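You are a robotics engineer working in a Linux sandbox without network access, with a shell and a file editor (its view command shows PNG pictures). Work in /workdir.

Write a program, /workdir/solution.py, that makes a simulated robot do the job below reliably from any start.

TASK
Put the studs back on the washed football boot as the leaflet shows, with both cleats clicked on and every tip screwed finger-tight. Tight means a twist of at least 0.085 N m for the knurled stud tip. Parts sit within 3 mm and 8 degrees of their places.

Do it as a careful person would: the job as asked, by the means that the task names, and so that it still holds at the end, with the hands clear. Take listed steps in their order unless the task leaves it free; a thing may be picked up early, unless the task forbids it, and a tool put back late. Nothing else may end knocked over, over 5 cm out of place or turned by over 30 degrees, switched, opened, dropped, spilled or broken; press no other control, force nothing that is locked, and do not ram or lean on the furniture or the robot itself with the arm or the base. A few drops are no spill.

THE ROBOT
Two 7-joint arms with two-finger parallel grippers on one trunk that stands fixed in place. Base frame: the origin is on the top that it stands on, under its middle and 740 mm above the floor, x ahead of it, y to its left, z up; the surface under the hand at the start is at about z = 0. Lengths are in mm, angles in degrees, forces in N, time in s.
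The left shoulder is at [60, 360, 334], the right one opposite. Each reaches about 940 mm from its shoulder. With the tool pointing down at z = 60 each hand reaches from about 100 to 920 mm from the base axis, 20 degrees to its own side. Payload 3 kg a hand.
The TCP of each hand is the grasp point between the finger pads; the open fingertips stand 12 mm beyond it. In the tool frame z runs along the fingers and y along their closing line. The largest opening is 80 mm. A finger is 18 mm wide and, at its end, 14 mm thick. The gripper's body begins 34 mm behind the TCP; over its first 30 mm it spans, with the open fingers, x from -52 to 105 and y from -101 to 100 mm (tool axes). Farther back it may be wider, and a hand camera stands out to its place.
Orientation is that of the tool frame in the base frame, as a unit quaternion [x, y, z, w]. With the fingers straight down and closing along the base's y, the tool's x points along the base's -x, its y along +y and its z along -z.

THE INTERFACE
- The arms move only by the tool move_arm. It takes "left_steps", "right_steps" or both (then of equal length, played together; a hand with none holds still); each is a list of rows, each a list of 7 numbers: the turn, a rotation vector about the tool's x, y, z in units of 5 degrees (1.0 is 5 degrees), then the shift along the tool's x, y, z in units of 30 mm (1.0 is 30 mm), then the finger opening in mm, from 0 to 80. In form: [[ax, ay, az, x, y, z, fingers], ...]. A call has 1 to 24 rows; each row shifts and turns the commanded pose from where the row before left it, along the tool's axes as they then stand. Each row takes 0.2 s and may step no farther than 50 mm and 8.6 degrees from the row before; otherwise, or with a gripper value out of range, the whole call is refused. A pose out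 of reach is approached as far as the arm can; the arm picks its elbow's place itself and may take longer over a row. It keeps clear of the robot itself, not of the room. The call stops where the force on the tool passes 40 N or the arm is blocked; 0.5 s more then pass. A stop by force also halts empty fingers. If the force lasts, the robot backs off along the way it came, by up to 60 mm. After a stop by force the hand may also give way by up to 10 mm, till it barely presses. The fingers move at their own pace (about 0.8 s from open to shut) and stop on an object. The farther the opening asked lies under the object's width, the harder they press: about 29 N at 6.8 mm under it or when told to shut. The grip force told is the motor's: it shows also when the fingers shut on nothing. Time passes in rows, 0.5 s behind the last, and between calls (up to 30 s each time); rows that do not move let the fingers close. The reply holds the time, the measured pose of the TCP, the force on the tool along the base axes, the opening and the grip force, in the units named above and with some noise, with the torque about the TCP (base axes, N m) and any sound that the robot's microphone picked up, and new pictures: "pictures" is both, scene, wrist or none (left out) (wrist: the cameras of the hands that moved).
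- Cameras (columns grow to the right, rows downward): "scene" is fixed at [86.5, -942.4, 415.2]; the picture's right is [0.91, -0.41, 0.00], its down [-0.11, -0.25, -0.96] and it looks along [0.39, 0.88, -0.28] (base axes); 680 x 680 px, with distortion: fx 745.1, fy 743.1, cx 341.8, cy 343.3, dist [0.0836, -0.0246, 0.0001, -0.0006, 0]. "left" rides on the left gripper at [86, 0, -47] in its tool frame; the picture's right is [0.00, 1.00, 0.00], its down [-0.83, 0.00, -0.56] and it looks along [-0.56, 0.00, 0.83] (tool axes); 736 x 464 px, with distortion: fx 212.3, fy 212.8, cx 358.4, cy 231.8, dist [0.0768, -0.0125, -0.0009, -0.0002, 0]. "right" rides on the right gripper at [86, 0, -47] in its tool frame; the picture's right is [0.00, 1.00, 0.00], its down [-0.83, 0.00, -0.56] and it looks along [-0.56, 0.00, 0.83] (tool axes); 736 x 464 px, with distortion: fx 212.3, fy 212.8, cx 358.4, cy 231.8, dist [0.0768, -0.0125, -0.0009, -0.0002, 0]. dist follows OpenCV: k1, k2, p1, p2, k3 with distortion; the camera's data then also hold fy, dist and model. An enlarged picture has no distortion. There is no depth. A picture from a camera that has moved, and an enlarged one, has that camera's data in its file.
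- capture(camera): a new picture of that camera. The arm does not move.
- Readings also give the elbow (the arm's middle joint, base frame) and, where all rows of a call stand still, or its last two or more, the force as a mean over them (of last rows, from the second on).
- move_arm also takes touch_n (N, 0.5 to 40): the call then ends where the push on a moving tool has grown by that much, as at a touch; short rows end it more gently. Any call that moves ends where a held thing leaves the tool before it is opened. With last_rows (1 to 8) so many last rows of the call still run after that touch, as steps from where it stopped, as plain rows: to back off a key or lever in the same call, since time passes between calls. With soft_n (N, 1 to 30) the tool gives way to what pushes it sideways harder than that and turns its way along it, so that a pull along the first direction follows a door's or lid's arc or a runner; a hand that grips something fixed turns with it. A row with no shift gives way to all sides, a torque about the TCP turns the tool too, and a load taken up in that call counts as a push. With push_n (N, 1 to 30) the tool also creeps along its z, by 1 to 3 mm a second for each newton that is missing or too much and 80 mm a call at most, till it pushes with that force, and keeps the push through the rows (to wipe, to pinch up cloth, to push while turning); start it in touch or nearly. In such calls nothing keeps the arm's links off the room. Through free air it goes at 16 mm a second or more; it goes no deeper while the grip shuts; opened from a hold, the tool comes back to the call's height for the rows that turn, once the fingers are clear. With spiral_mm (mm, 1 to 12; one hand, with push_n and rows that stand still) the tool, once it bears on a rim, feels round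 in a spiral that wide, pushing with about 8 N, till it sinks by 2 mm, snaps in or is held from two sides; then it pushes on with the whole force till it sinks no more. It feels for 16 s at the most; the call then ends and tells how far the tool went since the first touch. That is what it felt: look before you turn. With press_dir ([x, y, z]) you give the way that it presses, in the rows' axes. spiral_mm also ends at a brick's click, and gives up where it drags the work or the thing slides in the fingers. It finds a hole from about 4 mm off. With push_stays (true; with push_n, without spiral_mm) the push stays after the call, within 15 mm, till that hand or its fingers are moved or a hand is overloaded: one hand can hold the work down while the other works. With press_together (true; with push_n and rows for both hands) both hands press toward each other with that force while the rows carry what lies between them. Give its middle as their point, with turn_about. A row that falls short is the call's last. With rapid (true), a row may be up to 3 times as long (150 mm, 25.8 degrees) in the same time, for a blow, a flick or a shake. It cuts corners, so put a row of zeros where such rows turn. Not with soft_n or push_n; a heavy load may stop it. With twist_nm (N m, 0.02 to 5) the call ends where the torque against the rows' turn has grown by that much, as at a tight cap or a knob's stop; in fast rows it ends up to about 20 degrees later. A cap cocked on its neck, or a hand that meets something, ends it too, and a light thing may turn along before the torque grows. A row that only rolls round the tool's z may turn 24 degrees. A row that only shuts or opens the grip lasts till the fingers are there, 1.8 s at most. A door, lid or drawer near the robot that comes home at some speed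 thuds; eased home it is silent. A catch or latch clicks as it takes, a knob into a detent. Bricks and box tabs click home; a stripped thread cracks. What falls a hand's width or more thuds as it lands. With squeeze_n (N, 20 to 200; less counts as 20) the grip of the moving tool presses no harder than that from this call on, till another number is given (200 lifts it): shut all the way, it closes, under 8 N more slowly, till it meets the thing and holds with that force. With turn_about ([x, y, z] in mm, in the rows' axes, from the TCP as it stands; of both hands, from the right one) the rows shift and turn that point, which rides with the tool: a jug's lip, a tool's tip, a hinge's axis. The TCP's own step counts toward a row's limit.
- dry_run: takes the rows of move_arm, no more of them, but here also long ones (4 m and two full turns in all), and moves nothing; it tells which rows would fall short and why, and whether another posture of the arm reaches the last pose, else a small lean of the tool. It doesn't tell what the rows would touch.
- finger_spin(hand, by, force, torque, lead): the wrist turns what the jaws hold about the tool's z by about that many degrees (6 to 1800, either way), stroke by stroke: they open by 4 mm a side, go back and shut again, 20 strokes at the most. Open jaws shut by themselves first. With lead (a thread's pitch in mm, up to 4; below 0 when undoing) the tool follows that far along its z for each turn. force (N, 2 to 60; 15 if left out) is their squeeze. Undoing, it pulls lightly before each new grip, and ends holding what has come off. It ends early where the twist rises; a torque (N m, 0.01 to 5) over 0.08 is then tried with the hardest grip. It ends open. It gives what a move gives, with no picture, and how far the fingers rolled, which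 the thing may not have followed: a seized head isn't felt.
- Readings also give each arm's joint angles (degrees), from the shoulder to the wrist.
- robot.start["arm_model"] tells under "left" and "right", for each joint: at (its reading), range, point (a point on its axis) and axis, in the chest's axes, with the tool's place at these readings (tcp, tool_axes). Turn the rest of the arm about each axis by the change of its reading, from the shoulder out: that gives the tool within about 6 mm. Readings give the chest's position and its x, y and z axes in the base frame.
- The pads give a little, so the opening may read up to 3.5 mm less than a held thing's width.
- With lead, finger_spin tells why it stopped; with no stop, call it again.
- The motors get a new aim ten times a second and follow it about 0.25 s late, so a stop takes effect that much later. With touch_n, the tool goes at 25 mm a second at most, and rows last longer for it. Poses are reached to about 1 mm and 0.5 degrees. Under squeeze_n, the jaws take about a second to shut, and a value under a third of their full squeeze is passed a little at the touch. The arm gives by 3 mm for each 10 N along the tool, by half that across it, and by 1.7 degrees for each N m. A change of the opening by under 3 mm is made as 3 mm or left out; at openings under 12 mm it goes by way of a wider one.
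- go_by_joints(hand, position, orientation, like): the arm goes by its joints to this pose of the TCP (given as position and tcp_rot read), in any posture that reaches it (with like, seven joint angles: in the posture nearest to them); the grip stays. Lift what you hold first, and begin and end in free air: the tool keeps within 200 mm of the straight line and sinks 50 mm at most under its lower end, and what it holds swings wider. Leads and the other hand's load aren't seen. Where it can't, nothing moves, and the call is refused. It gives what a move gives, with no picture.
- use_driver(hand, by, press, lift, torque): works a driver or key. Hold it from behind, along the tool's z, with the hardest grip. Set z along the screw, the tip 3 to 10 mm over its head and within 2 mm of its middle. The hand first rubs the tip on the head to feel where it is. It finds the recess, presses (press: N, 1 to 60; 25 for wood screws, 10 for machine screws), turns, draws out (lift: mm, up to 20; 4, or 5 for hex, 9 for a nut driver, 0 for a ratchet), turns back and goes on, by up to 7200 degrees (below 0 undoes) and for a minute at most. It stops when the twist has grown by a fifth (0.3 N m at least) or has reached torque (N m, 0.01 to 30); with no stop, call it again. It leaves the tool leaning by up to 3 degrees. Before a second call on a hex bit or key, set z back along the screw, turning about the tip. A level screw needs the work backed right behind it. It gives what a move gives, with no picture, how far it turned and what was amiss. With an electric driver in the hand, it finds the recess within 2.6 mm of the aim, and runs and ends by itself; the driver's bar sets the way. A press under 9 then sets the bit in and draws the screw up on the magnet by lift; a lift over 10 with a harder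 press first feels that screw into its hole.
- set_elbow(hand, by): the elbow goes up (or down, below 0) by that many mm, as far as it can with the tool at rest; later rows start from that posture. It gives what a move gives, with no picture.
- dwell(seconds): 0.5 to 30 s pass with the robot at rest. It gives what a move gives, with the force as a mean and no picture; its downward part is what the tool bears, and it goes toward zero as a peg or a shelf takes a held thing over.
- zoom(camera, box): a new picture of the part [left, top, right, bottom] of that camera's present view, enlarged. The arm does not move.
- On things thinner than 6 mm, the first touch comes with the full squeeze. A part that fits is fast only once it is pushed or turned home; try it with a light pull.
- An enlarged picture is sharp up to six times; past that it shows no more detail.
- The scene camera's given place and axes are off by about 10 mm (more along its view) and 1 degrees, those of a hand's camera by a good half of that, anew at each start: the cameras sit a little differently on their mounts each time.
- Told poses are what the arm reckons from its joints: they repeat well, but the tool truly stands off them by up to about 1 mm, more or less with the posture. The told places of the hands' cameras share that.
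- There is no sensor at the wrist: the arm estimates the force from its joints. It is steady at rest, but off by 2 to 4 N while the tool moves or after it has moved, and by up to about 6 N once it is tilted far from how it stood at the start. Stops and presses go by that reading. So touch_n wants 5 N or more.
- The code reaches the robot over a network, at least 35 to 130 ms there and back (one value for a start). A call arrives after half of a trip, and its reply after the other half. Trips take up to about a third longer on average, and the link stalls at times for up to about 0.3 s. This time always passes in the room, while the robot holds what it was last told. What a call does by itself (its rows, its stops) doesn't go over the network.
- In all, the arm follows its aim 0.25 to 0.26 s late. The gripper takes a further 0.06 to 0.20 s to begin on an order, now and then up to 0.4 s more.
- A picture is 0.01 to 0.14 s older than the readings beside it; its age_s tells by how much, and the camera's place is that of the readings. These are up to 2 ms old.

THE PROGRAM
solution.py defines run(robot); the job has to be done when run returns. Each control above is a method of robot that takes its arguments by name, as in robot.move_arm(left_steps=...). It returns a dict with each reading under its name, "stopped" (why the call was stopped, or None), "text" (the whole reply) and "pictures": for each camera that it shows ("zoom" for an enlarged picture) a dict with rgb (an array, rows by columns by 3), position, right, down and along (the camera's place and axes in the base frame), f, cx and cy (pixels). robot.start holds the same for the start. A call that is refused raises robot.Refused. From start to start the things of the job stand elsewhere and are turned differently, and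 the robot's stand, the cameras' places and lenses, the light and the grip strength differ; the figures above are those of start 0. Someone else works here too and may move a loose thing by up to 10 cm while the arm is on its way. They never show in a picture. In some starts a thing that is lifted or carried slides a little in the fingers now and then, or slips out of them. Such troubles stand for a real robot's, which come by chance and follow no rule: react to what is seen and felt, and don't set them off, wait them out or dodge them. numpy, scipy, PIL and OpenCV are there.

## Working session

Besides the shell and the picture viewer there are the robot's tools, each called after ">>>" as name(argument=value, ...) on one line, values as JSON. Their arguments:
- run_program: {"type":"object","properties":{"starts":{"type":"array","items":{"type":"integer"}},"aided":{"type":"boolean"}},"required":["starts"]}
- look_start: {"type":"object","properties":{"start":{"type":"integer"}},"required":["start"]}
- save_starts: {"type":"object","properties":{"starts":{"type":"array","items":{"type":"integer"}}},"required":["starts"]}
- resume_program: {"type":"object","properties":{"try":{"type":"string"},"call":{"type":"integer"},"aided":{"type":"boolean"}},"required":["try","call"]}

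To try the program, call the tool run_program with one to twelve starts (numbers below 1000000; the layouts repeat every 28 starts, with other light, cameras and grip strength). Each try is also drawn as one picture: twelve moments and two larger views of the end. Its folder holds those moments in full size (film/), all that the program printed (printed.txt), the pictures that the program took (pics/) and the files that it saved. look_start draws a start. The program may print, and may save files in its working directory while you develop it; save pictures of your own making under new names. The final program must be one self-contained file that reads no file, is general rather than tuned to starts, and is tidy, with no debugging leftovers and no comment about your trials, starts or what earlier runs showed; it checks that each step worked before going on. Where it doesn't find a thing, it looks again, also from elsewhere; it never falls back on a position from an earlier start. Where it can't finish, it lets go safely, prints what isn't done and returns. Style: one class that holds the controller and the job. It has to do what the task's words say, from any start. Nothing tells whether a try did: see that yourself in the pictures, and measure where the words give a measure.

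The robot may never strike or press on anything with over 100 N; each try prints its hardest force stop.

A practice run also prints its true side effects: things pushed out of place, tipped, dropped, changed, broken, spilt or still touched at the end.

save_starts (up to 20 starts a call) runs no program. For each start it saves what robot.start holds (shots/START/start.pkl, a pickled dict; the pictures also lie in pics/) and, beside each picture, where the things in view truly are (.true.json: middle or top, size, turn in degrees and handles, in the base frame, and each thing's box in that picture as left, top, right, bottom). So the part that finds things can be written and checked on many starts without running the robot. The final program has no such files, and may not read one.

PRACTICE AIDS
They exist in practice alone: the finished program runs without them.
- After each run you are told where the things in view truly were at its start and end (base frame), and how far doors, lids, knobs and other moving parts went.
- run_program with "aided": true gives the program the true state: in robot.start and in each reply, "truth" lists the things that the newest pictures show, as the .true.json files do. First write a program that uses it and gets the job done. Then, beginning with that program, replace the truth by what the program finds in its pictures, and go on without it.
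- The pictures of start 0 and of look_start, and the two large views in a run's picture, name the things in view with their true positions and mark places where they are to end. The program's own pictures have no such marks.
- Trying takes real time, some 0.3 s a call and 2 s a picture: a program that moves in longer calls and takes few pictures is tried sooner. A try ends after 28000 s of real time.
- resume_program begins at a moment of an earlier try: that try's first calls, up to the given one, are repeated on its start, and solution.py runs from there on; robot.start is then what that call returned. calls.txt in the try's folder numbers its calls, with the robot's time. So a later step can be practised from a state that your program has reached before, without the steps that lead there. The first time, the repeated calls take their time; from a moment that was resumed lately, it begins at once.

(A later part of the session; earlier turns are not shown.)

```bash
cd /workdir && sed -n 420,800p job.py
```

```text
            if chain[-1] in reached or chain[1:] and not self.leg_is_free(hand, nodes[chain[-2]], nodes[chain[-1]], ends):
                continue
            if chain[-1] == 1:
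                return [nodes[k] for k in chain[1:]]
            reached.add(chain[-1])
            for k in set(range(len(nodes))) - reached:
                further = length + 20 + np.linalg.norm(nodes[k] - nodes[chain[-1]])
                heapq.heappush(queue, (further + np.linalg.norm(nodes[1] - nodes[k]), further, chain + [k]))
        return None

    def travel(self, hand, goal):
        """Takes the arm to a posture, in legs short enough to keep to the planned line."""
        start = self.joints(hand)
        for node in self.route(hand, goal):
            legs = int(np.ceil((abs(node - start) / [50, 50, 50, 50, 70, 70, 110]).max()))
            for joints in np.linspace(start, node, legs + 1)[1:]:
                _, _, tcp, axes = self.links(hand, np.linspace(self.joints(hand), joints, 25)[1:])
                try:
                    self.call("go_by_joints", hand=hand, position=tcp[-1].tolist(), like=joints.tolist(),
                              orientation=Rotation.from_matrix(axes[6][-1]).as_quat().tolist())
                except self.robot.Refused:
                    self.sweep(hand, zip(tcp, axes[6]))
                if self.state["stopped"] or np.linalg.norm(self.pose(hand)[0] - tcp[-1]) > 10:
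                    raise Trouble(f"the {hand} arm was held up on its way")
            start = node

    def sweep(self, hand, poses, **options):
        """Moves the tool through the poses, from where it is measured to be."""
        here, now = self.pose(hand)
        rows = []
        for place, axes in poses:
            spin = Rotation.from_matrix(now.T @ axes).as_rotvec(degrees=True)
            rows.append([*spin / 5, *now.T @ (place - here) / 30, self.opening[hand]])
            here, now = place, axes
        if self.call("move_arm", **{f"{hand}_steps": np.array(rows).tolist()}, **options)["stopped"] and not options:
            raise Trouble(f"the {hand} hand met something")

    def glide(self, hand, place, axes=None, step=30.0, **options):
        """Moves the tool in a straight line."""
        here, now = self.pose(hand)
        spin = Rotation.from_matrix(now.T @ (now if axes is None else axes)).as_rotvec(degrees=True)
        count = int(np.clip(np.ceil(max(np.linalg.norm(place - here) / step, np.linalg.norm(spin) / 6)), 1, 24))
        self.sweep(hand, [(here + share * (place - here), now @ Rotation.from_rotvec(share * spin, degrees=True).as_matrix())
                          for share in np.arange(1, count + 1) / count], **options)

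    def fingers(self, hand, opening, **options):
        """Opens or shuts the fingers and tells the opening that they reach."""
        self.opening[hand] = float(opening)
        self.call("move_arm", **{f"{hand}_steps": [[0.0] * 6 + [float(opening)]] * 2}, **options)
        return self.state[f"{hand}_width"]

    def best_posture(self, hand, place, axes, clearance=15.0):
        """The easiest posture for a pose that keeps its distance, with its strain, or None."""
        options = self.postures(hand, place, axes)
        if len(options):
            options = options[np.argsort(self.strain(hand, options))][::max(1, len(options) // 40)]
            gaps = self.arm_clearance(hand, options, PARKED)
            costs = np.where(gaps > clearance, self.strain(hand, options) + np.clip(1 - gaps / 50, 0, 1), np.inf)
            if np.isfinite(costs.min()):
                return options[costs.argmin()], costs.min()
        return None

    def park(self, hand):
        """Folds an arm up and out of the other arm's way."""
        if abs(self.joints(hand) - PARKED)[:6].max() > 8:
            self.travel(hand, np.r_[PARKED[:6], np.clip(self.joints(hand)[6], -120, 60)])

    # ------------------------------------------------------------------ cameras

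    def lens_in_tool(self, hand):
        """A hand camera's data, with its told place and axes in the tool frame."""
        picture = self.state["pictures"][hand]
        place, axes = self.pose(hand)
        return {**picture, "hand": hand, "position": (picture["position"] - place) @ axes,
                **{key: picture[key] @ axes for key in ("right", "down", "along")}}

    def lens_at(self, hand, place, axes):
        """A hand camera's data for a pose of the tool."""
        lens = self.lens[hand]
        return {**lens, "position": place + axes @ lens["position"],
                **{key: axes @ lens[key] for key in ("right", "down", "along")}}

    def viewpoint(self, picture, mount=None):
        """Where a picture was truly taken from: its told place and axes, corrected by the mount's error."""
        mount = self.mount[picture["hand"]] if mount is None else mount
        axes = np.array([picture["right"], picture["down"], picture["along"]]).T
        return picture["position"] + axes @ mount[:3], axes @ Rotation.from_rotvec(mount[3:], degrees=True).as_matrix()

    def project(self, picture, points, mount=None):
        """Pixels of points; those behind the camera or far outside its view come out far off the picture."""
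        place, axes = self.viewpoint(picture, mount)
        seen = (points - place) @ axes
        flat = seen[..., :2] / np.maximum(seen[..., 2:], 1e-3)
        if "dist" in picture:
            k1, k2, p1, p2 = picture["dist"][:4]
            square = np.minimum((flat ** 2).sum(-1, keepdims=True), 4.5)
            flat = flat * (1 + k1 * square + k2 * square ** 2 + 2 * np.clip(flat, -2, 2) @ [[p2], [p1]]) + square * [p2, p1]
        return np.clip(flat * [picture["f"], picture.get("fy", picture["f"])] + [picture["cx"], picture["cy"]], -9e3, 9e3)

    @staticmethod
    def within(picture, pixels, border=0):
        return ((pixels >= border) & (pixels <= np.subtract(picture["rgb"].shape[1::-1], 1 + border))).all(-1)

    def photograph(self, hand, box=None):
        """A picture of a hand's camera, or of a box in its view, without the camera's colour cast."""
        reply = self.robot.capture(camera=hand) if box is None else self.robot.zoom(camera=hand, box=box)
        picture, = reply["pictures"].values()
        return {**picture, "rgb": picture["rgb"] / self.tint[hand], "hand": hand, "opening": self.opening[hand],
                "arms": {h: self.joints(h) for h in HANDS}}

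    def zoom(self, hand, points, margin):
        """An enlarged picture that shows the points with a margin around them."""
        lens = self.lens_at(hand, *self.pose(hand))
        corners = np.reshape(points, (-1, 1, 3)) + margin * np.vstack([np.eye(3), -np.eye(3)])
        pixels = self.project(lens, corners.reshape(-1, 3))
        full = np.array(lens["rgb"].shape[1::-1], float)
        size = full * np.clip((np.ptp(pixels, axis=0) / full).max(), 1 / 6, 1)
        corner = np.clip((pixels.min(0) + pixels.max(0) - size) / 2, 0, full - size)
        return self.photograph(hand, np.r_[corner, corner + size].astype(int).tolist())

    def in_sight(self, picture, points):
        """Which points lie in the picture and are hidden neither by the room nor by the arms."""
        shown = self.within(picture, self.project(picture, points), 16)
        ends = points[shown]
        sight = self.viewpoint(picture)[0] - ends
        rays = ends[:, None] + sight[:, None] * np.linspace(0, 0.9, 45)[:, None] ** 1.5
        lens = self.lens[picture["hand"]]
        in_tool = -sight @ self.viewpoint(picture)[1] @ [lens["right"], lens["down"], lens["along"]]
        gaps = [self.room_distance(rays).min(1), self.stud_distance(rays).min(1),
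                *(self.base_distance(h, rays).min(1) for h in HANDS),
                np.where(abs(in_tool[:, 1]) < -in_tool[:, 0] * (picture["opening"] / 2 + 26) / 77,
                         in_tool[:, 2] + 0.85 * in_tool[:, 0], 1)]
        for hand, joints in picture["arms"].items():
            balls, radii = (self.arm_balls if hand == picture["hand"] else self.all_balls)(hand, joints)
            offsets = balls - ends[:, None]
            shares = np.clip(np.einsum("nki,ni->nk", offsets, sight) / (sight ** 2).sum(1, keepdims=True), 0, 0.9)
            gaps.append((np.linalg.norm(offsets - shares[..., None] * sight[:, None], axis=-1) - radii).min(1))
        shown[shown] = np.minimum.reduce(gaps) > 0
        return shown

    def sight_map(self, picture, grid):
        """Which points of a fine grid are in sight."""
        coarse = self.in_sight(picture, grid[3::6, 3::6]).astype(np.uint8)
        return cv2.resize(coarse, grid.shape[1::-1], interpolation=cv2.INTER_NEAREST) > 0

    @staticmethod
    def level_grid(middle, half, pitch):
        """A level grid of points about a middle; its rows run along y and its columns along x."""
        xs, ys = (np.arange(-round(h / pitch), round(h / pitch) + 1) * pitch for h in np.broadcast_to(half, 2))
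        return np.stack([*np.meshgrid(xs, ys), np.zeros((len(ys), len(xs)))], axis=-1) + middle

    def sample(self, picture, grid, image=None):
        """The picture's colours, or the values of an image made from it, at a grid of points."""
        image = (picture["rgb"] if image is None else image).astype(np.float32)
        pixels = self.project(picture, grid).astype(np.float32)
        return cv2.remap(image, pixels, None, cv2.INTER_LINEAR, borderMode=cv2.BORDER_REPLICATE)

    def vantage(self, hand, target, distances, yaws, tilts, raised=0.0):
        """The easiest posture, or None, in which the target shows so many degrees over the picture's middle."""
        lens, found = self.lens[hand], []
        sight = self.turn(1, raised) @ lens["along"]
        for distance, yaw, tilt in itertools.product(distances, yaws, tilts):
            axes = self.attitude(yaw, tilt)
            posture = self.best_posture(hand, target - axes @ (lens["position"] + distance * sight), axes)
            if posture and self.free_air(hand, posture[0])[0] > 15:
                found.append(posture)
        return min(found, key=lambda posture: posture[1])[0] if found else None

    def look_down(self, hand, target, heights):
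        """Brings a hand's camera about straight over the target, and tells whether it could."""
        self.park(self.other(hand))
        posture = self.vantage(hand, target, heights, (0, 180, -25, 25, 155, 205), (14, 22), raised=15)
        if posture is not None:
            self.travel(hand, posture)
            self.call("dwell", seconds=0.5)
        return posture is not None

    # ------------------------------------------------------------------ the boot and the leaflet

    @staticmethod
    def greenness(rgb):
        red, green, blue = np.moveaxis(rgb.astype(np.float32), -1, 0)
        return (green - np.maximum(red, blue)) / (green + 12)

    @staticmethod
    def likeness(image, pattern):
        """Normalised correlation with an image of values from 0 to 1. A faint weave makes blank areas score 0."""
        weave = 0.02 * (np.indices(image.shape).sum(0) % 2)
        return cv2.matchTemplate(np.float32(image + weave), np.float32(pattern), cv2.TM_CCOEFF_NORMED)

    def spot_boot(self, picture):
        """The boot's (x, y, yaw) from the green patch of its sole and the brass on it, or None."""
        def brass(pose):
            windows = [self.sample(picture, self.level_grid(bush, 8, 1.0)) for bush in self.placed(BUSHES, pose)]
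            return sum((window[..., 0] / (window[..., 1] + 1)).max() for window in windows)

        grid = self.level_grid([400, 0, SOLE], (400, 700), 2.0)
        green = (self.greenness(self.sample(picture, grid)) > 0.12).astype(np.uint8)
        count, labels = cv2.connectedComponents(cv2.morphologyEx(green, cv2.MORPH_OPEN, np.ones((3, 3))))
        for points in (grid[labels == label][:, :2] for label in range(1, count)):
            (x, y), size, turned = cv2.minAreaRect(points.astype(np.float32))
            if 230 < max(size) < 280 and 75 < min(size) < 112 and 4 * len(points) > 0.6 * size[0] * size[1]:
                yaw = (turned + 90 * (size[0] < size[1])) % 180 - 90
                return np.array(max((x, y, yaw), (x, y, yaw + 180), key=brass))
        return None

    def spot_leaflet(self, picture):
        """The leaflet's (x, y, yaw) from the pattern of its green drawings, or None."""
        green = np.clip((self.greenness(picture["rgb"]) - 0.03) / 0.09, 0, 1)
        slant = np.array([[0, 1, 0], [np.cos(LEAFLET_LEAN), 0, np.sin(LEAFLET_LEAN)], [0, 0, 0]])
        pose, quality = np.array([490.0, -100, 0]), 0.0
        for pitch, ahead, aside, swing in ((8, 200, 480, 24), (3, 15, 24, 4)):
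            face = self.level_grid([0, 120, 0], (216, 120), pitch)[..., None, :2]
            pattern = np.linalg.norm((face - DRAWINGS[:, :2]) / DRAWINGS[:, 2:], axis=-1).min(-1) < 1
            strip = self.level_grid([0, 120, 0], (216 + aside, 120), pitch) @ slant
            found = []
            for shift in itertools.product(range(-ahead, ahead + 1, pitch), [0], np.arange(-swing, swing + 1, pitch / 3)):
                seen = self.sample(picture, self.placed(strip, pose + shift), green)
                match = self.likeness(seen, pattern)[0]
                foot = self.placed(np.array([0, pitch * match.argmax() - aside, 0]), pose + shift)
                found.append((match.max(), *foot[:2], pose[2] + shift[2]))
            quality, *pose = max(found)
            pose = np.array(pose)
        return pose if quality > 0.48 else None

    def get_bearings(self, hand):
        """Finds the camera's colour cast, the boot and the leaflet from high above; then calibrates the camera."""
        for x, y in ((310, -40), (380, -180), (330, 140), (250, -100)):
            if not self.look_down(hand, np.array([x, y, 0.0]), (480, 520)):
                continue
            picture = self.photograph(hand)
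            table = self.level_grid([280, 0, 5], (180, 450), 8)
            grey = np.median(self.sample(picture, table)[self.in_sight(picture, table)], axis=0)
            self.tint[hand] *= grey / grey.mean()
            picture["rgb"] /= grey / grey.mean()
            boot = self.spot_boot(picture)
            if self.leaflet is None:
                self.leaflet = self.spot_leaflet(picture)
            if boot is not None and self.leaflet is not None:
                self.boot = boot
                self.calibrate(hand)
                self.boot = self.sole[hand][:3].copy()
                leaflet = self.spot_leaflet(picture)
                self.leaflet = self.leaflet if leaflet is None else leaflet
                return
        raise Trouble(f"the {hand} camera does not find the boot and the leaflet")

    def bush_ring(self, picture, near, reach, collared=False):
        """Where a bush's brass ring shows in the level plane through near, with the match's quality.

        Inside a collar the ring's outer edge takes on the collar's colour, so there its hole is matched.
        """
        pitch = 0.15
        red, green, _ = np.moveaxis(self.sample(picture, self.level_grid(near, reach + 6.9, pitch)), -1, 0)
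        brass = np.clip(((red - green) / (red + green + 10) - 0.01) / 0.08, 0, 1)
        radius = np.linalg.norm(self.level_grid([0, 0, 0], 6.9, pitch), axis=-1)
        if collared:
            ring, hole = np.interp(radius, [2.3, 2.8, 3.5, 4.2], [0, 1, 1, 0]), np.interp(radius, [2.1, 2.6], [1, 0])
            match = cv2.matchTemplate(brass, np.float32(ring / ring.sum() - hole / hole.sum()), cv2.TM_CCORR)
        else:
            match = self.likeness(brass, np.interp(radius, [2.8, 3.1, 4.8, 5.1], [0, 1, 1, 0]))
        row, column = np.add(np.unravel_index(match[1:-1, 1:-1].argmax(), np.subtract(match.shape, 2)), 1)
        peak = [index + 0.5 * (a - c) / min(a - 2 * b + c, -1e-6) for index, (a, b, c) in
                ((column, match[row, column - 1:column + 2]), (row, match[row - 1:row + 2, column]))]
        return near + np.r_[(np.array(peak) - (len(match) - 1) / 2) * pitch, 0], match[row, column]

    def on_sole(self, hand, points, sole=None):
        """Points of the boot's frame as this arm reckons them."""
        sole = self.sole[hand] if sole is None else sole
        return self.placed(points, sole) + sole[3] * UP

    def calibrate(self, hand):
        """Looks at the bushes from several sides to find both the sole's pose and the camera's mount."""
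        self.sole[hand] = np.r_[self.boot, 0.0]
        middle = self.on_sole(hand, BUSHES.mean(0))
        heading = np.degrees(np.arctan2(*(middle - self.shoulder[hand])[1::-1]))
        sightings, views = [], 0
        for distance, swing, tilt in ((0, 0, 0), (150, -70, 25), (150, 0, 0), (150, 80, 35), (330, 160, 20), (150, 160, 5),
                                      (150, 110, -10), (150, 30, 40)):
            if distance:
                yaws = heading + MIRROR[hand][0] * (swing + np.array([-15, 0, 15]))
                posture = self.vantage(hand, middle, distance + np.array([0, 30, 65]), yaws, (tilt - 8, tilt, tilt + 8))
                if posture is None:
                    continue
                self.travel(hand, posture)
                self.call("dwell", seconds=0.5)
            before = len(sightings)
            for group in (BUSHES[:2], BUSHES[2:]):
                picture = self.zoom(hand, self.on_sole(hand, group), 20)
                for bush in group:
                    ring, quality = self.bush_ring(picture, self.on_sole(hand, bush), 14 if views < 4 else 5)
                    if quality > 0.55:
                        sightings.append((picture, bush, self.project(picture, ring), views))
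            if len(sightings) >= before + 3:
                views += 1
                error = self.adjust(hand, sightings)
                if views >= 5 and error < 0.2:
                    return
            else:
                del sightings[before:]
        if views < 4 or error > 0.4:
            del self.sole[hand]
            raise Trouble(f"the {hand} camera does not make out the bushes")

    def adjust(self, hand, sightings):
        """Fits the mount and the sole's pose to sighted bushes and tells the usual miss in mm."""
        views = sightings[-1][3] + 1

        def misses(values):
            mount, sole, wobble = values[:6], values[6:10], values[10:].reshape(views, 3)
            seen = [(self.project(picture, self.on_sole(hand, bush, sole) + wobble[view], mount) - pixel) * 170 / picture["f"]
                    for picture, bush, pixel, view in sightings]
            return np.r_[np.ravel(seen) / 0.07, wobble.ravel() / 0.25, mount / [8, 8, 8, 1, 1, 1], sole[3] / 0.8]

        fit = least_squares(misses, np.r_[self.mount[hand], self.sole[hand], np.zeros(3 * views)], loss="soft_l1", f_scale=2)
        self.mount[hand], self.sole[hand] = fit.x[:6], fit.x[6:10]
        return 0.07 * np.median(abs(fit.fun[:2 * len(sightings)]))

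    # ------------------------------------------------------------------ outlines of the turned parts

    def outline(self, picture, part, jaws=None):
        """Points (from its middle) and tangents of the edges that a part shows; jaws may hide some of them."""
        profile, middle, axis = SHAPES[part["kind"]]["profile"], part["at"], part["axis"]
        eye = self.viewpoint(picture)[0] - middle
        toward = self.unit(eye - (eye @ axis) * axis + 1e-6 * np.cross(axis, [0.6, 0.8, 0]))
        frame = np.array([toward, np.cross(axis, toward), axis])
        eye = frame @ eye
        points, tangents = [], []
        for radius, level in profile[profile[:, 0] > 0]:
            angles = np.linspace(0, 2 * np.pi, int(7 * radius), endpoint=False)
            points.append(np.c_[radius * np.cos(angles), radius * np.sin(angles), np.full(len(angles), level)])
            tangents.append(np.c_[-np.sin(angles), np.cos(angles), 0 * angles])
        for (r0, h0), (r1, h1) in zip(profile, profile[1:]):
            cosine = (r0 + (r1 - r0) * (eye[2] - h0) / (h1 - h0)) / max(eye[0], 1e-6) if h1 > h0 else 2
            for sine in np.sqrt(1 - cosine ** 2) * np.array([1, -1]) if abs(cosine) < 1 else ():
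                ends = np.array([[r0 * cosine, r0 * sine, h0], [r1 * cosine, r1 * sine, h1]])
                points.append(np.linspace(*ends, int((h1 - h0) / 0.9) + 2)[1:-1])
                tangents.append(np.tile(self.unit(ends[1] - ends[0]), (len(points[-1]), 1)))
        points, tangents = np.vstack(points), np.vstack(tangents)
        sight = points[:, None] + self.unit(eye - points)[:, None] * np.arange(0.4, 20, 0.5)[:, None]
        cells = np.clip(np.stack([sight[..., 2] + 10, np.hypot(sight[..., 0], sight[..., 1])]) * 20, 0, 399).astype(int)
        section = cv2.fillPoly(np.zeros((400, 400), np.uint8), [np.round((profile + [0, 10]) * 20).astype(np.int32)], 1)
        hidden = cv2.erode(section, np.ones((5, 5)))[cells[0], cells[1]].any(1)
        if jaws is not None:
            place, axes, opening = jaws
            x, y, z = np.moveaxis((sight @ frame + middle - place) @ axes, -1, 0)
            hidden |= ((abs(x) < 10) & (z < FINGERTIP + 0.7) & (abs(abs(y) - opening / 2 - 7) < 7.9)).any(1)
        return points[~hidden] @ frame, tangents[~hidden] @ frame

    def edges_in(self, picture, points, tangents):
        """Pixels and normals of edge points."""
        pixels, ahead = self.project(picture, np.array([points, points + 0.1 * tangents]))
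        return pixels, self.unit(ahead - pixels)[:, ::-1] * [1, -1]

    def scale_at(self, picture, point):
        """Pixels to the millimetre at a point."""
        place, axes = self.viewpoint(picture)
        return picture["f"] / max((point - place) @ axes[:, 2], 1.0)

    def cut_out(self, picture, point, radius, scale):
        """The part of an enlarged picture around a point, at no more than so many pixels to the millimetre."""
        factor = min(1.0, scale / self.scale_at(picture, point))
        rgb = cv2.resize(picture["rgb"], None, fx=factor, fy=factor, interpolation=cv2.INTER_AREA)
        half = int(1.3 * radius * factor * self.scale_at(picture, point)) + 1
        left, top = np.round(factor * self.project(picture, point)) - half
        rgb = cv2.warpAffine(rgb, np.array([[1, 0, -left], [0, 1, -top]]), (2 * half, 2 * half), borderMode=cv2.BORDER_REPLICATE)
        return {**picture, "rgb": rgb, "f": picture["f"] * factor,
                "cx": (picture["cx"] + 0.5) * factor - 0.5 - left, "cy": (picture["cy"] + 0.5) * factor - 0.5 - top}

    @staticmethod
    def slopes(rgb, blur):
        """Colour gradients across and down a picture, as shares of the brightness."""
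        smooth = np.log(cv2.GaussianBlur(rgb.astype(np.float32), (0, 0), blur) + 20)
        return [cv2.Sobel(smooth, cv2.CV_32F, dx, 1 - dx) * blur / 8 for dx in (1, 0)]

    @staticmethod
    def edge_strength(across, down, normals):
        """From 0 to 1, how well gradients bear out edges with these normals."""
        with_normal = np.linalg.norm(across * normals[..., :1] + down * normals[..., 1:], axis=-1)
        with_edge = np.linalg.norm(across * normals[..., 1:] - down * normals[..., :1], axis=-1)
        clear = np.maximum(with_normal - with_edge, 0)
```

```bash
cd /workdir && sed -n 800,1130p job.py
```

```text
        clear = np.maximum(with_normal - with_edge, 0)
        return clear / (clear + 0.04)

    def search(self, picture, guesses, reach, jaws=None, plane=np.eye(3)[:2]):
        """Each guess moved, within reach in a plane, to where its outline fits best; the best comes first."""
        shifts = self.level_grid([0, 0, 0], reach, 0.35).reshape(-1, 3)[:, :2]
        shifts = shifts[np.linalg.norm(shifts, axis=1) <= reach] @ plane
        picture = self.cut_out(picture, guesses[0]["at"], reach + 16, 3.5)
        across, down = self.slopes(picture["rgb"], 1.1)
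        maps = [self.edge_strength(across, down, np.array([np.cos(a), np.sin(a)])) for a in np.arange(12) * np.pi / 12]
        border = 20
        maps = np.pad(np.array(maps, np.float32), [(0, 0), (border, border), (border, border)])
        moved = self.project(picture, guesses[0]["at"] + shifts) - self.project(picture, guesses[0]["at"])
        span = int(abs(moved).max()) + 2
        columns, rows = np.round(moved).astype(int).T + span
        found = []
        for guess in guesses:
            points, tangents = self.outline(picture, guess, jaws)
            pixels, normals = self.edges_in(picture, points + guess["at"], tangents)
            total = np.zeros((2 * span + 1, 2 * span + 1), np.float32)
            bins = np.round(np.arctan2(normals[:, 1], normals[:, 0]) * 12 / np.pi).astype(int) % 12
            for (column, row), facing in zip(np.round(pixels).astype(int) + border - span, bins):
                window = maps[facing, max(row, 0):row + len(total), max(column, 0):column + len(total)]
                if window.shape == total.shape:
                    total += window
            score = total[rows, columns] / max(len(pixels), 20)
            found.append({**guess, "at": guess["at"] + shifts[score.argmax()], "fit": score.max()})
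        return sorted(found, key=lambda part: -part["fit"])

    def refine(self, picture, part, play, hinge=None, jaws=None):
        """The part's pose fitted finely; play holds its likely shifts as rows, and it may turn about the hinge."""
        freedoms = 3 + (hinge is not None)
        values, sizes = np.zeros(freedoms), np.linalg.norm(play, axis=1)

        def posed(values):
            spin = Rotation.from_rotvec(np.zeros(3) if hinge is None else hinge * values[3] * 8, degrees=True)
            return part["at"] + values[:3] @ self.unit(play), spin.as_matrix()

        def fit(values):
            middle, spin = posed(values)
            pixels, normals = self.edges_in(picture, middle + points @ spin.T, tangents @ spin.T)
            across, down = (cv2.remap(slope, pixels[None].astype(np.float32), None, cv2.INTER_LINEAR)[0] for slope in slopes)
            return self.edge_strength(across, down, normals).mean()

        for blur in (0.3, 0.15):
            middle, spin = posed(values)
            points, tangents = np.array(self.outline(picture, {**part, "at": middle, "axis": spin @ part["axis"]}, jaws)) @ spin
            if len(points) < 10:
                return {**part, "fit": 0.0}
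            slopes = self.slopes(picture["rgb"], max(0.9, blur * self.scale_at(picture, middle)))
            simplex = np.vstack([values, values + 1.5 * blur * np.eye(freedoms)])
            values = minimize(lambda v: 0.01 * ((v[:3] / sizes) ** 2).sum() - fit(v), values, method="Nelder-Mead",
                              options={"initial_simplex": simplex, "xatol": 0.02, "fatol": 1e-3}).x
        middle, spin = posed(values)
        return {**part, "at": middle, "axis": spin @ part["axis"], "fit": fit(values)}

    # ------------------------------------------------------------------ the survey of the table

    def table_grid(self, level, pitch):
        return self.level_grid([self.boot[0] / 2 + 210, self.boot[1], level], (self.boot[0] / 2 + 190, 590), pitch)

    @staticmethod
    def hues(rgb):
        """Masks of the blue, the orange, the wooden and the colourless pixels."""
        red, green, blue = np.moveaxis(np.log(rgb + 6), -1, 0)
        return {"cleat": blue - red > 0.55, "orange": red - green > 0.5,
                "wood": (red - blue > 0.3) & (red - green > 0.06), "grey": abs(red - blue) < 0.25}

    def tiles(self, spot):
        """Enlarged pictures of the table around a spot, by whichever hand can look down on it."""
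        for hand in sorted(self.sole, key=lambda h: abs(np.linalg.norm((spot - self.shoulder[h])[:2]) - 480)):
            if self.look_down(hand, spot, (400, 440)):
                return [self.photograph(hand, [left, top, left + 250, top + 157]) for top in (24, 165) for left in (121, 355)]
        return []

    def find_boards(self, pictures):
        """Notes the poses of the boards that the pictures show in full."""
        grid = self.table_grid(0, 1.0)
        sights = [self.sight_map(picture, grid + 15 * UP) for picture in pictures]
        for name, (length, width, height, _) in BOARDS.items():
            votes = sum(shown & self.hues(self.sample(picture, grid))["wood"] & self.hues(self.sample(picture, grid + height * UP))["wood"]
                        for picture, shown in zip(pictures, sights))
            wood = cv2.morphologyEx((votes > 0.5 * sum(sights)).astype(np.uint8), cv2.MORPH_OPEN, np.ones((5, 5)))
            for contour in cv2.findContours(wood, cv2.RETR_EXTERNAL, cv2.CHAIN_APPROX_NONE)[0]:
                middle, size, turned = cv2.minAreaRect(contour)
                if abs(max(size) - length) < 12 and abs(min(size) - width) < 12:
                    self.boards[name] = np.r_[grid[0, 0, :2] + middle, turned + 90 * (size[0] < size[1])]

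    def ground(self, point):
        """The level that a part at this place stands on."""
        for name, pose in self.boards.items():
            if (abs(self.local(point, pose)[:2]) < np.divide(BOARDS[name][:2], 2)).all():
                return BOARDS[name][3]
        return 0.0

    def round_spots(self, picture):
        """Places where the picture has edges all around, as a small part has, each with its roundness."""
        pitch = 0.8
        grid = self.table_grid(12, pitch)
        shown = self.sight_map(picture, grid)
        if not shown.any():
            return []
        left, top, width, height = cv2.boundingRect(shown.astype(np.uint8))
        grid, shown = (whole[max(top - 15, 0):top + height + 15, max(left - 15, 0):left + width + 15] for whole in (grid, shown))
        across, down = self.slopes(self.sample(picture, grid), 1.5)
        sides = []
        for normal in np.exp(2j * np.pi * np.arange(12) / 12):
            spoke = np.zeros((27, 27), np.uint8)
            for step in np.arange(4.5, 10, 0.4) * normal / pitch:
                spoke[13 + round(step.imag), 13 + round(step.real)] = 1
            strength = self.edge_strength(across, down, np.array([normal.real, normal.imag]))
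            sides.append(cv2.dilate(strength, spoke, borderValue=0))
        roundness = cv2.GaussianBlur(np.sort(sides, axis=0)[1:7].mean(0), (0, 0), 2)
        peaks = shown & (roundness > 0.47) & (roundness == cv2.dilate(roundness, np.ones((21, 21))))
        return zip(grid[peaks], roundness[peaks])

    def stances(self, kind, spot, step):
        """The ways in which a part can rest at a spot, the upright one first."""
        axes = [self.turn(2, heading) @ self.turn(1, tilt) @ UP for tilt in SHAPES[kind]["tilts"]
                for heading in (range(0, 360, step) if tilt % 180 else [0])]
        return [self.resting(kind, spot, axis) for axis in axes]

    def resting(self, kind, spot, axis):
        """A part with this axis that rests on the ground at a spot."""
        part = {"kind": kind, "at": np.r_[spot[:2], 0.0], "axis": axis}
        return {**part, "at": part["at"] + (self.ground(spot) - self.underside(part)) * UP}

    @staticmethod
    def underside(part):
        """The height of a part's lowest point."""
        radius, level = SHAPES[part["kind"]]["profile"].T
        upright = part["axis"][2]
        return part["at"][2] + (level * upright - radius * np.sqrt(max(1 - upright ** 2, 0))).min()

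    @staticmethod
    def tilt_of(part):
        return int(round(np.degrees(np.arccos(np.clip(part["axis"][2], -1, 1)))))

    def kinds_at(self, picture, spot):
        """The kinds of part that the colours around a spot allow."""
        shares = {name: mask.mean() for name, mask in self.hues(self.sample(picture, self.level_grid(spot, 8, 0.6))).items()}
        return [kind for kind in ("cleat", "orange") if shares[kind] > 0.15] or ["tip", "white"] * int(shares["grey"] > 0.2)

    def parts_in(self, picture):
        """The parts that a picture from high above shows. It can't tell how they rest, so they count as upright."""
        eye = self.viewpoint(picture)[0]
        found = []
        for spot, roundness in self.round_spots(picture):
            on_bolt = np.linalg.norm(self.placed(BOLTS, self.boot) - spot, axis=1).min() < 13
            spot = spot + (eye - spot) * (self.ground(spot) + 7 - spot[2]) / (eye[2] - spot[2])
            guesses = [part for kind in self.kinds_at(picture, spot) for part in self.stances(kind, spot, 45)]
            if guesses and not on_bolt:
                best = max(self.search(picture, guesses, 10), key=lambda part: part["fit"] - self.tilt_of(part) % 180 / 900
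                           * (part["kind"] != "tip"))
                if best["fit"] > 0.4:
                    found.append({**self.resting(best["kind"], best["at"], UP), "merit": best["fit"] + roundness})
        return found

    def survey(self, spots):
        """Looks down at the table around the spots and brings the lists of boards and parts up to date."""
        pictures = [picture for spot in spots for picture in self.tiles(np.r_[spot[:2], 0])]
        self.find_boards(pictures)
        around = 15 * np.array([[1, 1, 0], [1, -1, 0], [-1, 1, 0], [-1, -1, 0]])
        unseen = [part for part in self.loose if not any(self.in_sight(p, part["at"] + around).all() for p in pictures)]
        found = sorted(unseen + [part for picture in pictures for part in self.parts_in(picture)], key=lambda p: -p["merit"])
        self.loose = []
        for part in found:
            others = self.loose + self.blanks * int(part["merit"] < 1.35)
            if all(np.linalg.norm((part["at"] - other["at"])[:2]) > 15 for other in others):
                self.loose.append(part)

    def examine(self, hand, part):
        """Looks closely at a listed part and lists it anew. Tells what it is and how it rests, or None if it is gone."""
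        picture = self.zoom(hand, part["at"], 24)
        self.loose = [known for known in self.loose if known is not part]
        guesses = [guess for kind in self.kinds_at(picture, part["at"]) for guess in self.stances(kind, part["at"], 12)]
        if not guesses:
            return None
        ranked = self.search(picture, guesses, 12)
        likeliest = {(guess["kind"], self.tilt_of(guess)): guess for guess in ranked[::-1]}
        picture = self.cut_out(picture, part["at"], 24, 8)
        best = max((self.refine(picture, guess, np.diag([3, 3, 0.1]), UP if self.tilt_of(guess) % 180 else None)
                    for guess in ranked[1:6] + list(likeliest.values())), key=lambda fitted: fitted["fit"])
        if best["fit"] < 0.36:
            return None
        self.loose.append({**self.resting(best["kind"], best["at"], best["axis"]), "merit": 2.0})
        return self.loose[-1]

    # ------------------------------------------------------------------ ways in and out

    def way_in(self, place, axes, opening, spare):
        """The way, from the inside out, between a pose near the table and free air, with its cost, or None."""
        places = np.array([place] + [place + 8 * UP - back * axes[:, 2] for back in range(0, 200, 14)])
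        points = self.hand_points(opening) @ axes.T + places[:3, None]
        low = min(points[0, :len(self.shell), 2].min() - 1, self.low_distance(points, spare).min() + 1)
        if low < 1.4 or self.hand_clearance(places[:1], axes[None], opening)[0] < 3:
            return None
        gaps = self.hand_clearance(places, np.tile(axes, (len(places), 1, 1)), opening)
        count = 5 + np.argmax(gaps[4:] > 28)
        if gaps[count - 1] <= 28 or gaps[:count].min() < 3:
            return None
        return {"places": places[:count], "axes": axes, "opening": opening, "cost": 12 / gaps[:count].min() + 2 / low}

    def reach(self, hand, way):
        """The plan for an arm to come in along a way, or None."""
        posture = way and self.best_posture(hand, way["places"][0], way["axes"], clearance=8)
        chain = posture and self.follow(hand, posture[0], [(place, way["axes"]) for place in way["places"][1:]])
        if chain is None or self.arm_clearance(hand, chain, PARKED).min() < 8:
            return None
        return {**way, "hand": hand, "inmost": chain[0], "door": chain[-1], "cost": way["cost"] + posture[1]}

    def best_plan(self, hand, ways):
        """The cheapest plan along any of the ways, or None."""
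        best = None
        for way in sorted(filter(None, ways), key=lambda way: way["cost"]):
            if best and best["cost"] < way["cost"] + 0.3:
                break
            best = min(filter(None, (best, self.reach(hand, way))), key=lambda plan: plan["cost"], default=None)
        return best

    def enter(self, plan):
        """Brings the tool in along a plan, till it is a short way from the end."""
        hand = plan["hand"]
        self.park(self.other(hand))
        self.travel(hand, plan["door"])
        self.inside[hand] = plan
        self.glide(hand, plan["places"][4], plan["axes"])

    def leave(self, hand):
        """Takes the tool back out into free air."""
        plan = self.inside[hand]
        if plan:
            self.ease(hand)
            place = self.pose(hand)[0]
            if place[2] < plan["places"][1][2]:
                self.glide(hand, place + 9 * UP)
            self.glide(hand, plan["places"][-1])
            self.inside[hand] = None

    def ease(self, hand):
        """Backs off upward till the tool no longer presses."""
        for _ in range(3):
            push = self.state[f"{hand}_ft_force"][2]
            if push > 5:
                self.glide(hand, self.pose(hand)[0] + 0.33 * push * UP)

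    def settle(self, hand, place, axes=None):
        """Moves the tool to a pose in free air, and trims what the joints' friction leaves."""
        for _ in range(4):
            self.glide(hand, place, axes)
            if np.linalg.norm((self.pose(hand)[0] - place)[:2]) < 0.35:
                break

    def feel_down(self, hand, level):
        """Lowers the tool to a level or till it touches."""
        self.glide(hand, np.r_[self.pose(hand)[0][:2], level], step=2, touch_n=6)

    # ------------------------------------------------------------------ gripping and regripping

    def in_tool(self, part, place, axes):
        return {**part, "at": (part["at"] - place) @ axes, "axis": part["axis"] @ axes}

    def in_room(self, held, place, axes):
        return {**held, "at": place + axes @ held["at"], "axis": axes @ held["axis"]}

    @staticmethod
    def lean_of(held):
        """The tilt of the tool at which a held part stands upright."""
        return np.degrees(np.arctan2(held["axis"][0], -held["axis"][2]))

    @staticmethod
    def pad_depth(axes):
        """How far the pads' lowest corner lies under the TCP."""
        return -(np.array([[-9, 0, 10], [-7, 0, FINGERTIP], [7, 0, FINGERTIP], [9, 0, 10]]) @ axes[2]).min()

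    def grip_way(self, part, yaw, tilt):
        """The way to grip a part's round body: in the pads' grooves if it is in line with them, else beside them."""
        shape, axes = SHAPES[part["kind"]], self.attitude(yaw, tilt)
        straight = tilt == 0 and self.tilt_of(part) == 0
        aside = -2.5 if self.tilt_of(part) == 90 else -5.5 * np.sign(tilt)
        place = part["at"] + shape["grip"] * part["axis"] - aside * axes[:, 0]
        level = self.underside(part) + (shape["fingertips"] if straight else 1.2) + self.pad_depth(axes)
        place = place - max((place[2] - level) / axes[2, 2], 0 if straight else 8.5) * axes[:, 2]
        way = self.way_in(place, axes, shape["width"] + 9, part["at"])
        if way is None:
            return None
        sight = np.linspace(part["at"], self.lens_at("left", way["places"][4], axes)["position"], 30)[1:]
        hidden = min(self.room_distance(sight).min(), self.low_distance(sight[1:], part["at"]).min()) < 6
        return {**way, "part": part, "yaw": yaw, "tilt": tilt, "straight": straight,
                "held": self.in_tool(part, place, axes), "cost": way["cost"] + 6 * hidden}

    def grips(self, part, hands, tilts):
        """Plans to grip a part; those that hold it most nearly upright, and then the cheapest, come first."""
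        if self.tilt_of(part) % 180:
            heading = np.degrees(np.arctan2(*part["axis"][1::-1]))
            groups = [([yaw], tilt) for yaw in (heading, heading + 180) for tilt in tilts]
        else:
            groups = [(range(0, 360, 12), tilt) for tilt in tilts]
        groups.sort(key=lambda group: abs(self.lean_of({"axis": part["axis"] @ self.attitude(group[0][0], group[1])})))
        cramped = []
        for yaws, tilt in groups:
            ways = [self.grip_way(part, yaw, tilt) for yaw in yaws]
            plans = sorted(filter(None, (self.best_plan(hand, ways) for hand in hands)), key=lambda plan: plan["cost"])
            yield from (plan for plan in plans if plan["cost"] < 4)
            cramped += [plan for plan in plans if plan["cost"] >= 4]
        yield from sorted(cramped, key=lambda plan: plan["cost"])

    def free_spots(self, spare):
        """Places with room to set a part down: on the table, the roomiest first, and then on the block."""
        spots = self.level_grid([400, self.boot[1], 5], (240, 480), 40).reshape(-1, 3)
        room = np.minimum.reduce([self.room_distance(spots + 90 * UP) - 25, self.room_distance(spots),
                                  1.5 * self.low_distance(spots, spare),
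                                  *(self.base_distance(hand, spots) - 60 for hand in HANDS)])
        stretch = np.max([np.linalg.norm((spots - self.shoulder[hand])[:, :2], axis=1) for hand in HANDS], axis=0)
        order = np.argsort(stretch / 5 - np.minimum(room, 110))
        spots = list(spots[order][room[order] > 50][::2][:24])
        if "block" in self.boards:
            rim = np.array([[x, y, 45] for x in (-64, -25, 25, 64) for y in (-38, 0, 38) if abs(x) == 64 or y])
            spots += [spot for spot in self.placed(rim, self.boards["block"])
                      if all(np.linalg.norm((spot - part["at"])[:2]) > 30 for part in self.loose)]
        return spots

    def releases(self, hand, held, upright, spare=None):
        """Plans to set a held part down, upright or else as near to lying as the hand can tilt."""
        lean = self.lean_of(held)
        if upright:
            slack = 4 if held["kind"] == "tip" else 18
            tilts = [lean] + [np.sign(lean) * (abs(lean) - slack)] * int(abs(lean) > 30)
        else:
            tilts = [np.clip(lean - np.copysign(90, lean), -28, 44)]
        for tilt, spot in itertools.product(tilts, self.free_spots(spare)):
```

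```bash
cd /workdir && sed -n 1130,1450p job.py
```

```text
        for tilt, spot in itertools.product(tilts, self.free_spots(spare)):
            ways = []
            for yaw in range(0, 360, 30):
                axes = self.attitude(yaw, tilt)
                part = self.resting(held["kind"], spot, axes @ held["axis"])
                place = part["at"] - axes @ held["at"]
                place[2] = max(place[2], self.ground(spot) + self.pad_depth(axes) + 0.6)
                way = self.way_in(place, axes, SHAPES[held["kind"]]["width"] + 9, spare)
                rests = min(SHAPES[held["kind"]]["tilts"], key=lambda tilt: abs(tilt - self.tilt_of(part)))
                axis = self.turn(2, np.degrees(np.arctan2(*part["axis"][1::-1]))) @ self.turn(1, rests) @ UP
                ways.append(way and {**way, "part": {**self.resting(held["kind"], spot, axis), "merit": 2.0}})
            yield from filter(None, (self.best_plan(hand, group) for group in ([ways] if upright else np.c_[ways])))

    def plan_release(self, hand, held, hands, upright, spare=None):
        """A plan to set a held part down so that it is a step nearer to a straight grip by one of the hands, or None."""
        if upright and not -50 < self.lean_of(held) < 60:
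            return None
        for plan in itertools.islice(self.releases(hand, held, upright, spare), 40):
            part = plan["part"]
            if upright and any(self.grips(part, hands, [0])) or not upright and (self.tilt_of(part) > 90 or any(
                    self.plan_release(grip["hand"], grip["held"], HANDS, True, spare)
                    for grip in self.grips(part, HANDS, TILTS[-2:]))):
                return plan
        return None

    def plan_fetch(self, parts, hands):
        """The plan for a straight grip on one of the parts, else for a grip that leads to one, else None."""
        for part in parts:
            for plan in self.grips(part, hands, [0]) if self.tilt_of(part) == 0 else ():
                if plan["cost"] < 4:
                    return plan
        for part, upright in itertools.product(parts, (True, False)):
            takers = HANDS if self.tilt_of(part) else hands
            for plan in self.grips(part, HANDS, TILTS):
                if self.plan_release(plan["hand"], plan["held"], takers, upright, part["at"]):
                    return plan
        return None

    def choose(self, kind, hands):
        """The plan for the next grip on a part of this kind; it looks further afield if none is listed."""
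        for lookouts in [[], *LOOKOUTS]:
            if len(lookouts):
                self.survey(self.boot[:2] + lookouts)
            plan = self.plan_fetch([part for part in self.loose if part["kind"] == kind], hands)
            if plan:
                return plan
        raise Trouble(f"no {NAMES[kind]} is to be found within reach")

    def pick(self, plan):
        """Grips a part after a close look. Tells the plan as it went, or None if the look showed something else."""
        hand, listed = plan["hand"], plan["part"]
        self.fingers(hand, plan["opening"])
        self.enter(plan)
        part = self.examine(hand, listed)
        if part and part["kind"] == listed["kind"] and part["axis"] @ listed["axis"] > 0.96:
            swing = np.angle(complex(*part["axis"][:2]) * complex(*listed["axis"][:2]).conjugate(), deg=True)
            plan = self.reach(hand, self.grip_way(part, plan["yaw"] + swing * bool(self.tilt_of(part) % 180), plan["tilt"]))
        else:
            plan = None
        if plan is None:
            self.leave(hand)
            if part is None:
                self.blanks.append(listed)
                self.survey([listed["at"]])
            return None
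        self.inside[hand] = plan
        self.settle(hand, plan["places"][1], plan["axes"])
        self.feel_down(hand, plan["places"][0][2])
        if self.pose(hand)[0][2] > plan["places"][0][2] + 1.5:
            raise Trouble(f"the fingers met something beside the {NAMES[part['kind']]}")
        if abs(self.fingers(hand, 0) - SHAPES[part["kind"]]["width"] - 0.3) > 1.8:
            self.fingers(hand, plan["opening"])
            raise Trouble(f"the fingers missed the {NAMES[part['kind']]}")
        self.loose = [known for known in self.loose if known is not part]
        held = self.in_tool(part, *self.pose(hand))
        self.held[hand] = {**held, "at": held["at"] * [1, 0, 1]}
        self.leave(hand)
        return plan

    def check_grip(self, hand):
        """Looks at the part in the fingers and notes how it sits there."""
        place, axes = self.pose(hand)
        part = self.in_room(self.held[hand], place, axes)
        jaws = place, axes, self.state[f"{hand}_width"]
        picture = self.cut_out(self.zoom(hand, part["at"], 14), part["at"], 18, 9)
        guesses = [{**part, "axis": Rotation.from_rotvec(swing * axes[:, 1], degrees=True).apply(part["axis"])}
                   for swing in (0, -10, 10, -20, 20, -35, 35)]
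        guesses = self.search(picture, guesses, 6, jaws, axes[:, :2].T * [[1], [0.15]])
        part = max((self.refine(picture, guess, (axes * [3, 0.6, 0.3]).T, axes[:, 1], jaws) for guess in guesses[:3]),
                   key=lambda fitted: fitted["fit"])
        self.held[hand] = self.in_tool(part, place, axes)
        return self.held[hand]

    def put_aside(self, hand, hands):
        """Sets the held part down where it can be gripped better."""
        held = self.check_grip(hand)
        plan = (self.plan_release(hand, held, hands, True) or self.plan_release(hand, held, HANDS, True)
                or self.plan_release(hand, held, HANDS, False) or next(self.releases(hand, held, False), None))
        if plan is None:
            raise Trouble(f"there is no room to set the {NAMES[held['kind']]} down")
        self.enter(plan)
        self.glide(hand, plan["places"][1], plan["axes"])
        self.feel_down(hand, plan["places"][0][2] - 1.5)
        self.held[hand] = None
        self.fingers(hand, plan["opening"])
        self.loose.insert(0, plan["part"])
        self.leave(hand)

    def fetch(self, kind, hands):
        """Gets a part of this kind upright into one of the hands, and tells which."""
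        for _ in range(12):
            plan = self.pick(self.choose(kind, hands))
            if plan and plan["straight"] and plan["hand"] in hands:
                return plan["hand"]
            if plan:
                self.put_aside(plan["hand"], hands)
        raise Trouble(f"no {NAMES[kind]} could be gripped upright")

    # ------------------------------------------------------------------ the work on the sole

    def plan_seat(self, hand, kind, seat):
        """The plan to come straight down on a seat with room to roll the wrist, for a tip by a long stroke, or None."""
        places = self.on_sole(hand, seat) + np.outer([12, 20, 30, 42, 58, 72], UP)
        inward = self.unit(self.placed(np.array([0, -20, 0]), self.boot) - places[0] * [1, 1, 0])
        rolls = np.arange(-30, 241 if kind == "tip" else 31, 15)
        low, high = self.limits[hand][6]
        plans = []
        for yaw in range(0, 360, 20):
            plan = self.reach(hand, {"places": places, "axes": self.attitude(yaw), "cost": 0})
            if plan is None:
                continue
            rolled = plan["inmost"] + np.outer(rolls, np.eye(7)[6] * MIRROR[hand])
            _, _, tcp, axes = self.links(hand, rolled)
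            free = ((self.arm_clearance(hand, rolled, PARKED) > 5) & (self.hand_clearance(tcp + 25 * UP, axes[6], 24) > 15)
                    & (rolled[:, 6] > low + 15) & (rolled[:, 6] < high - 15))
            stroke = np.r_[-99, rolls][np.argmin(np.r_[free, False])]
            if stroke >= (105 if kind == "tip" else 30):
                awkward = (240 - stroke) / 40 if kind == "tip" else -0.5 * inward @ plan["axes"][:, 0]
                plans.append({**plan, "stroke": stroke - 15, "cost": plan["cost"] + awkward})
        return min(plans, key=lambda plan: plan["cost"], default=None)

    def sight_seat(self, hand, seat):
        """Finds the boot anew by the open bushes nearest to a seat, and tells where the seat is."""
        bushes = sorted((bush for bush in BUSHES if self.done.get(tuple(bush)) != "tip"),
                        key=lambda bush: np.linalg.norm(bush - seat))
        bushes = np.array(bushes[:1 if (bushes[0] == seat).all() else 4])
        picture = self.zoom(hand, self.on_sole(hand, bushes), 20)
        rings = [(bush, *self.bush_ring(picture, self.on_sole(hand, bush), 9, tuple(bush) in self.done)) for bush in bushes]
        pairs = np.array([(self.on_sole(hand, bush), ring) for bush, ring, quality in rings if quality > 0.5])
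        if len(pairs) < (len(bushes) + 1) // 2:
            raise Trouble("the bushes are not where they were")
        expected, seen = (pairs @ [1, 1j, 0]).T
        spin = np.exp(1j * np.angle(np.vdot(expected - expected.mean(), seen) + 1))
        for sole in [self.boot, *self.sole.values()]:
            middle = (complex(*sole[:2]) - expected.mean()) * spin + seen.mean()
            sole[:3] = middle.real, middle.imag, sole[2] + np.angle(spin, deg=True)
        return self.on_sole(hand, seat)

    def sunk(self, hand, seat):
        """How far the held part's foot is under the top of its seat."""
        foot = self.underside(self.in_room(self.held[hand], *self.pose(hand))) - self.sole[hand][3]
        return seat[2] + RIM * (self.held[hand]["kind"] != "cleat") - foot

    def offer(self, hand, seat):
        """Lowers the held part onto its seat till it touches."""
        plan, kind = self.inside[hand], self.held[hand]["kind"]
        held = self.check_grip(hand)
        sight = held["at"] - self.lens[hand]["position"]
        in_groove = held["at"] - sight * held["at"][0] / sight[0]
        if (held["fit"] < 0.35 or abs(held["at"][0]) > 3 or abs(self.lean_of(held)) > 7
                or abs(self.state[f"{hand}_width"] - SHAPES[kind]["width"]) > 0.9):
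            raise Trouble(f"the {NAMES[kind]} has shifted in the fingers")
        self.held[hand] = {**held, "at": in_groove, "axis": -UP}
        place = self.sight_seat(hand, seat) - plan["axes"] @ in_groove
        place[2] = self.pose(hand)[0][2] + self.sunk(hand, seat)
        self.settle(hand, place + (6 if kind == "tip" else 4) * UP, plan["axes"])
        self.feel_down(hand, place[2] - 10)

    def press(self, hand, force, rolls=(0,) * 6):
        """Pushes along the tool with a steady force while it rolls by these steps."""
        rows = [[0, 0, roll / 5, 0, 0, 0, self.opening[hand]] for roll in rolls]
        self.call("move_arm", **{f"{hand}_steps": rows}, push_n=force)

    def wriggle(self, hand, seat, depth):
        """Twists the held part to and fro under a light push till it has slid so deep onto its seat."""
        for _ in range(4):
            if self.sunk(hand, seat) < depth:
                self.press(hand, 8, (13, 13, -13, -13, -13, -13, 13, 13))
        if self.sunk(hand, seat) < depth:
            raise Trouble(f"the {NAMES[self.held[hand]['kind']]} does not go onto its seat")

    def let_go(self, hand):
        """Opens the fingers around a part on the sole."""
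        self.ease(hand)
        held, self.held[hand] = self.held[hand], None
        self.fingers(hand, SHAPES[held["kind"]]["width"] + 7)

    def click_on(self, hand, seat):
        """Puts the held cleat on its peg and presses, harder each time, till it snaps."""
        self.snapped = False
        self.offer(hand, seat)
        self.wriggle(hand, seat, 1.8)
        for force in (10, 14, 18, 22, 26, 30, 30):
            if not self.snapped:
                self.press(hand, force)
        self.let_go(hand)
        return self.snapped

    def slip_on(self, hand, seat):
        """Slips the held collar over its bush."""
        self.offer(hand, seat)
        self.wriggle(hand, seat, 2.8)
        self.let_go(hand)
        return True

    def roll(self, hand, angle, lead=0.0):
        """Rolls the tool about its own axis while it follows a thread of this pitch."""
        count = int(abs(angle) / 23) + 1
        row = [0, 0, angle / count / 5, 0, 0, lead * angle / count / 360 / 30, self.opening[hand]]
        self.call("move_arm", **{f"{hand}_steps": [row] * count})

    def screw_in(self, hand, seat):
        """Starts the held tip in its bush, runs it most of the way down in long strokes, and tightens it."""
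        plan = self.inside[hand]
        self.offer(hand, seat)
        self.wriggle(hand, seat, -1.6)
        self.glide(hand, self.pose(hand)[0] - UP)
        strokes = int(np.ceil(900 / plan["stroke"]))
        for stroke in range(1, strokes + 1):
            self.roll(hand, 900 / strokes, PITCH)
            level = self.on_sole(hand, seat)[2] + RIM + 19.3 - PITCH * 2.5 * stroke / strokes
            place = np.r_[self.pose(hand)[0][:2], level]
            self.held[hand] = None
            self.fingers(hand, 19)
            self.roll(hand, -900 / strokes)
            self.settle(hand, place, plan["axes"])
            if stroke < strokes and abs(self.fingers(hand, 0) - SHAPES["tip"]["width"]) > 2:
                self.fingers(hand, 19)
                return False
        return self.tighten(hand)

    def tighten(self, hand):
        """Turns the tip between the fingers on till the wrist feels the twist, and tells whether it did."""
        self.opening[hand] = 21.0
        for twist in (TWISTS[0], TWISTS[0], TWISTS[1]):
            reply = self.call("finger_spin", hand=hand, by=400, force=60, torque=twist, lead=PITCH)
            if "rose to the torque" in (reply["stopped"] or ""):
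                return True
        return False

    def excess(self, hand, kind, seat):
        """Feels with shut fingertips how far the top of what is on a seat stands above where it should."""
        level = self.on_sole(hand, seat)[2] + TOPS[kind] + FINGERTIP
        self.glide(hand, np.r_[self.pose(hand)[0][:2], level + 9])
        self.fingers(hand, 0)
        self.feel_down(hand, level - 4)
        return self.pose(hand)[0][2] - level

    def mount_part(self, kind, seat):
        """Puts one part on its seat and checks that it is home."""
        hands = [hand for hand in self.sole if self.plan_seat(hand, kind, seat)]
        if not hands:
            raise Trouble(f"no hand reaches the seat of the {NAMES[kind]}")
        hand = self.fetch(kind, hands)
        self.enter(self.plan_seat(hand, kind, seat))
        fast = {"cleat": self.click_on, "tip": self.screw_in}.get(kind, self.slip_on)(hand, seat)
        excess = self.excess(hand, kind, seat)
        self.leave(hand)
        if not fast or abs(excess) > 1.3:
            raise Trouble(f"the {NAMES[kind]} is not home")
        self.done[tuple(seat)] = kind

    def recover(self):
        """Gets both hands out and empty after a step that did not work, and looks for what fell."""
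        for hand in HANDS:
            self.leave(hand)
            if self.held[hand]:
                self.put_aside(hand, HANDS)
        while self.lost:
            self.survey([self.lost.pop()])

    def persist(self, step, *arguments):
        """Does a step, and tries again from free air when it does not work."""
        for tries_left in range(5, -1, -1):
            try:
                self.recover()
                return step(*arguments)
            except (Trouble, self.robot.Refused) as trouble:
                if not tries_left:
                    raise Trouble(trouble) from None
                print(f"Trying again: {trouble}")

    def withdraw(self):
        """Takes both arms clear of the work."""
        for hand in HANDS:
            self.park(hand)

    def run(self):
        """Does the whole job and tells what is left undone."""
        steps = list(STEPS)
        try:
            for hand in HANDS:
                self.persist(self.get_bearings, hand)
            self.persist(self.survey, self.boot[:2] + LOOKOUTS[0])
            while steps:
                self.persist(self.mount_part, *steps[0])
                steps.pop(0)
        except Trouble as trouble:
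            print(f"Giving up: {trouble}")
        try:
            self.persist(self.withdraw)
        except Trouble as trouble:
            print(f"The arms stay where they are: {trouble}")
        print("Not fitted: " + ", ".join(NAMES[kind] for kind, _ in steps) if steps else "All studs are on the boot.")


def run(robot):
    BootJob(robot).run()
```

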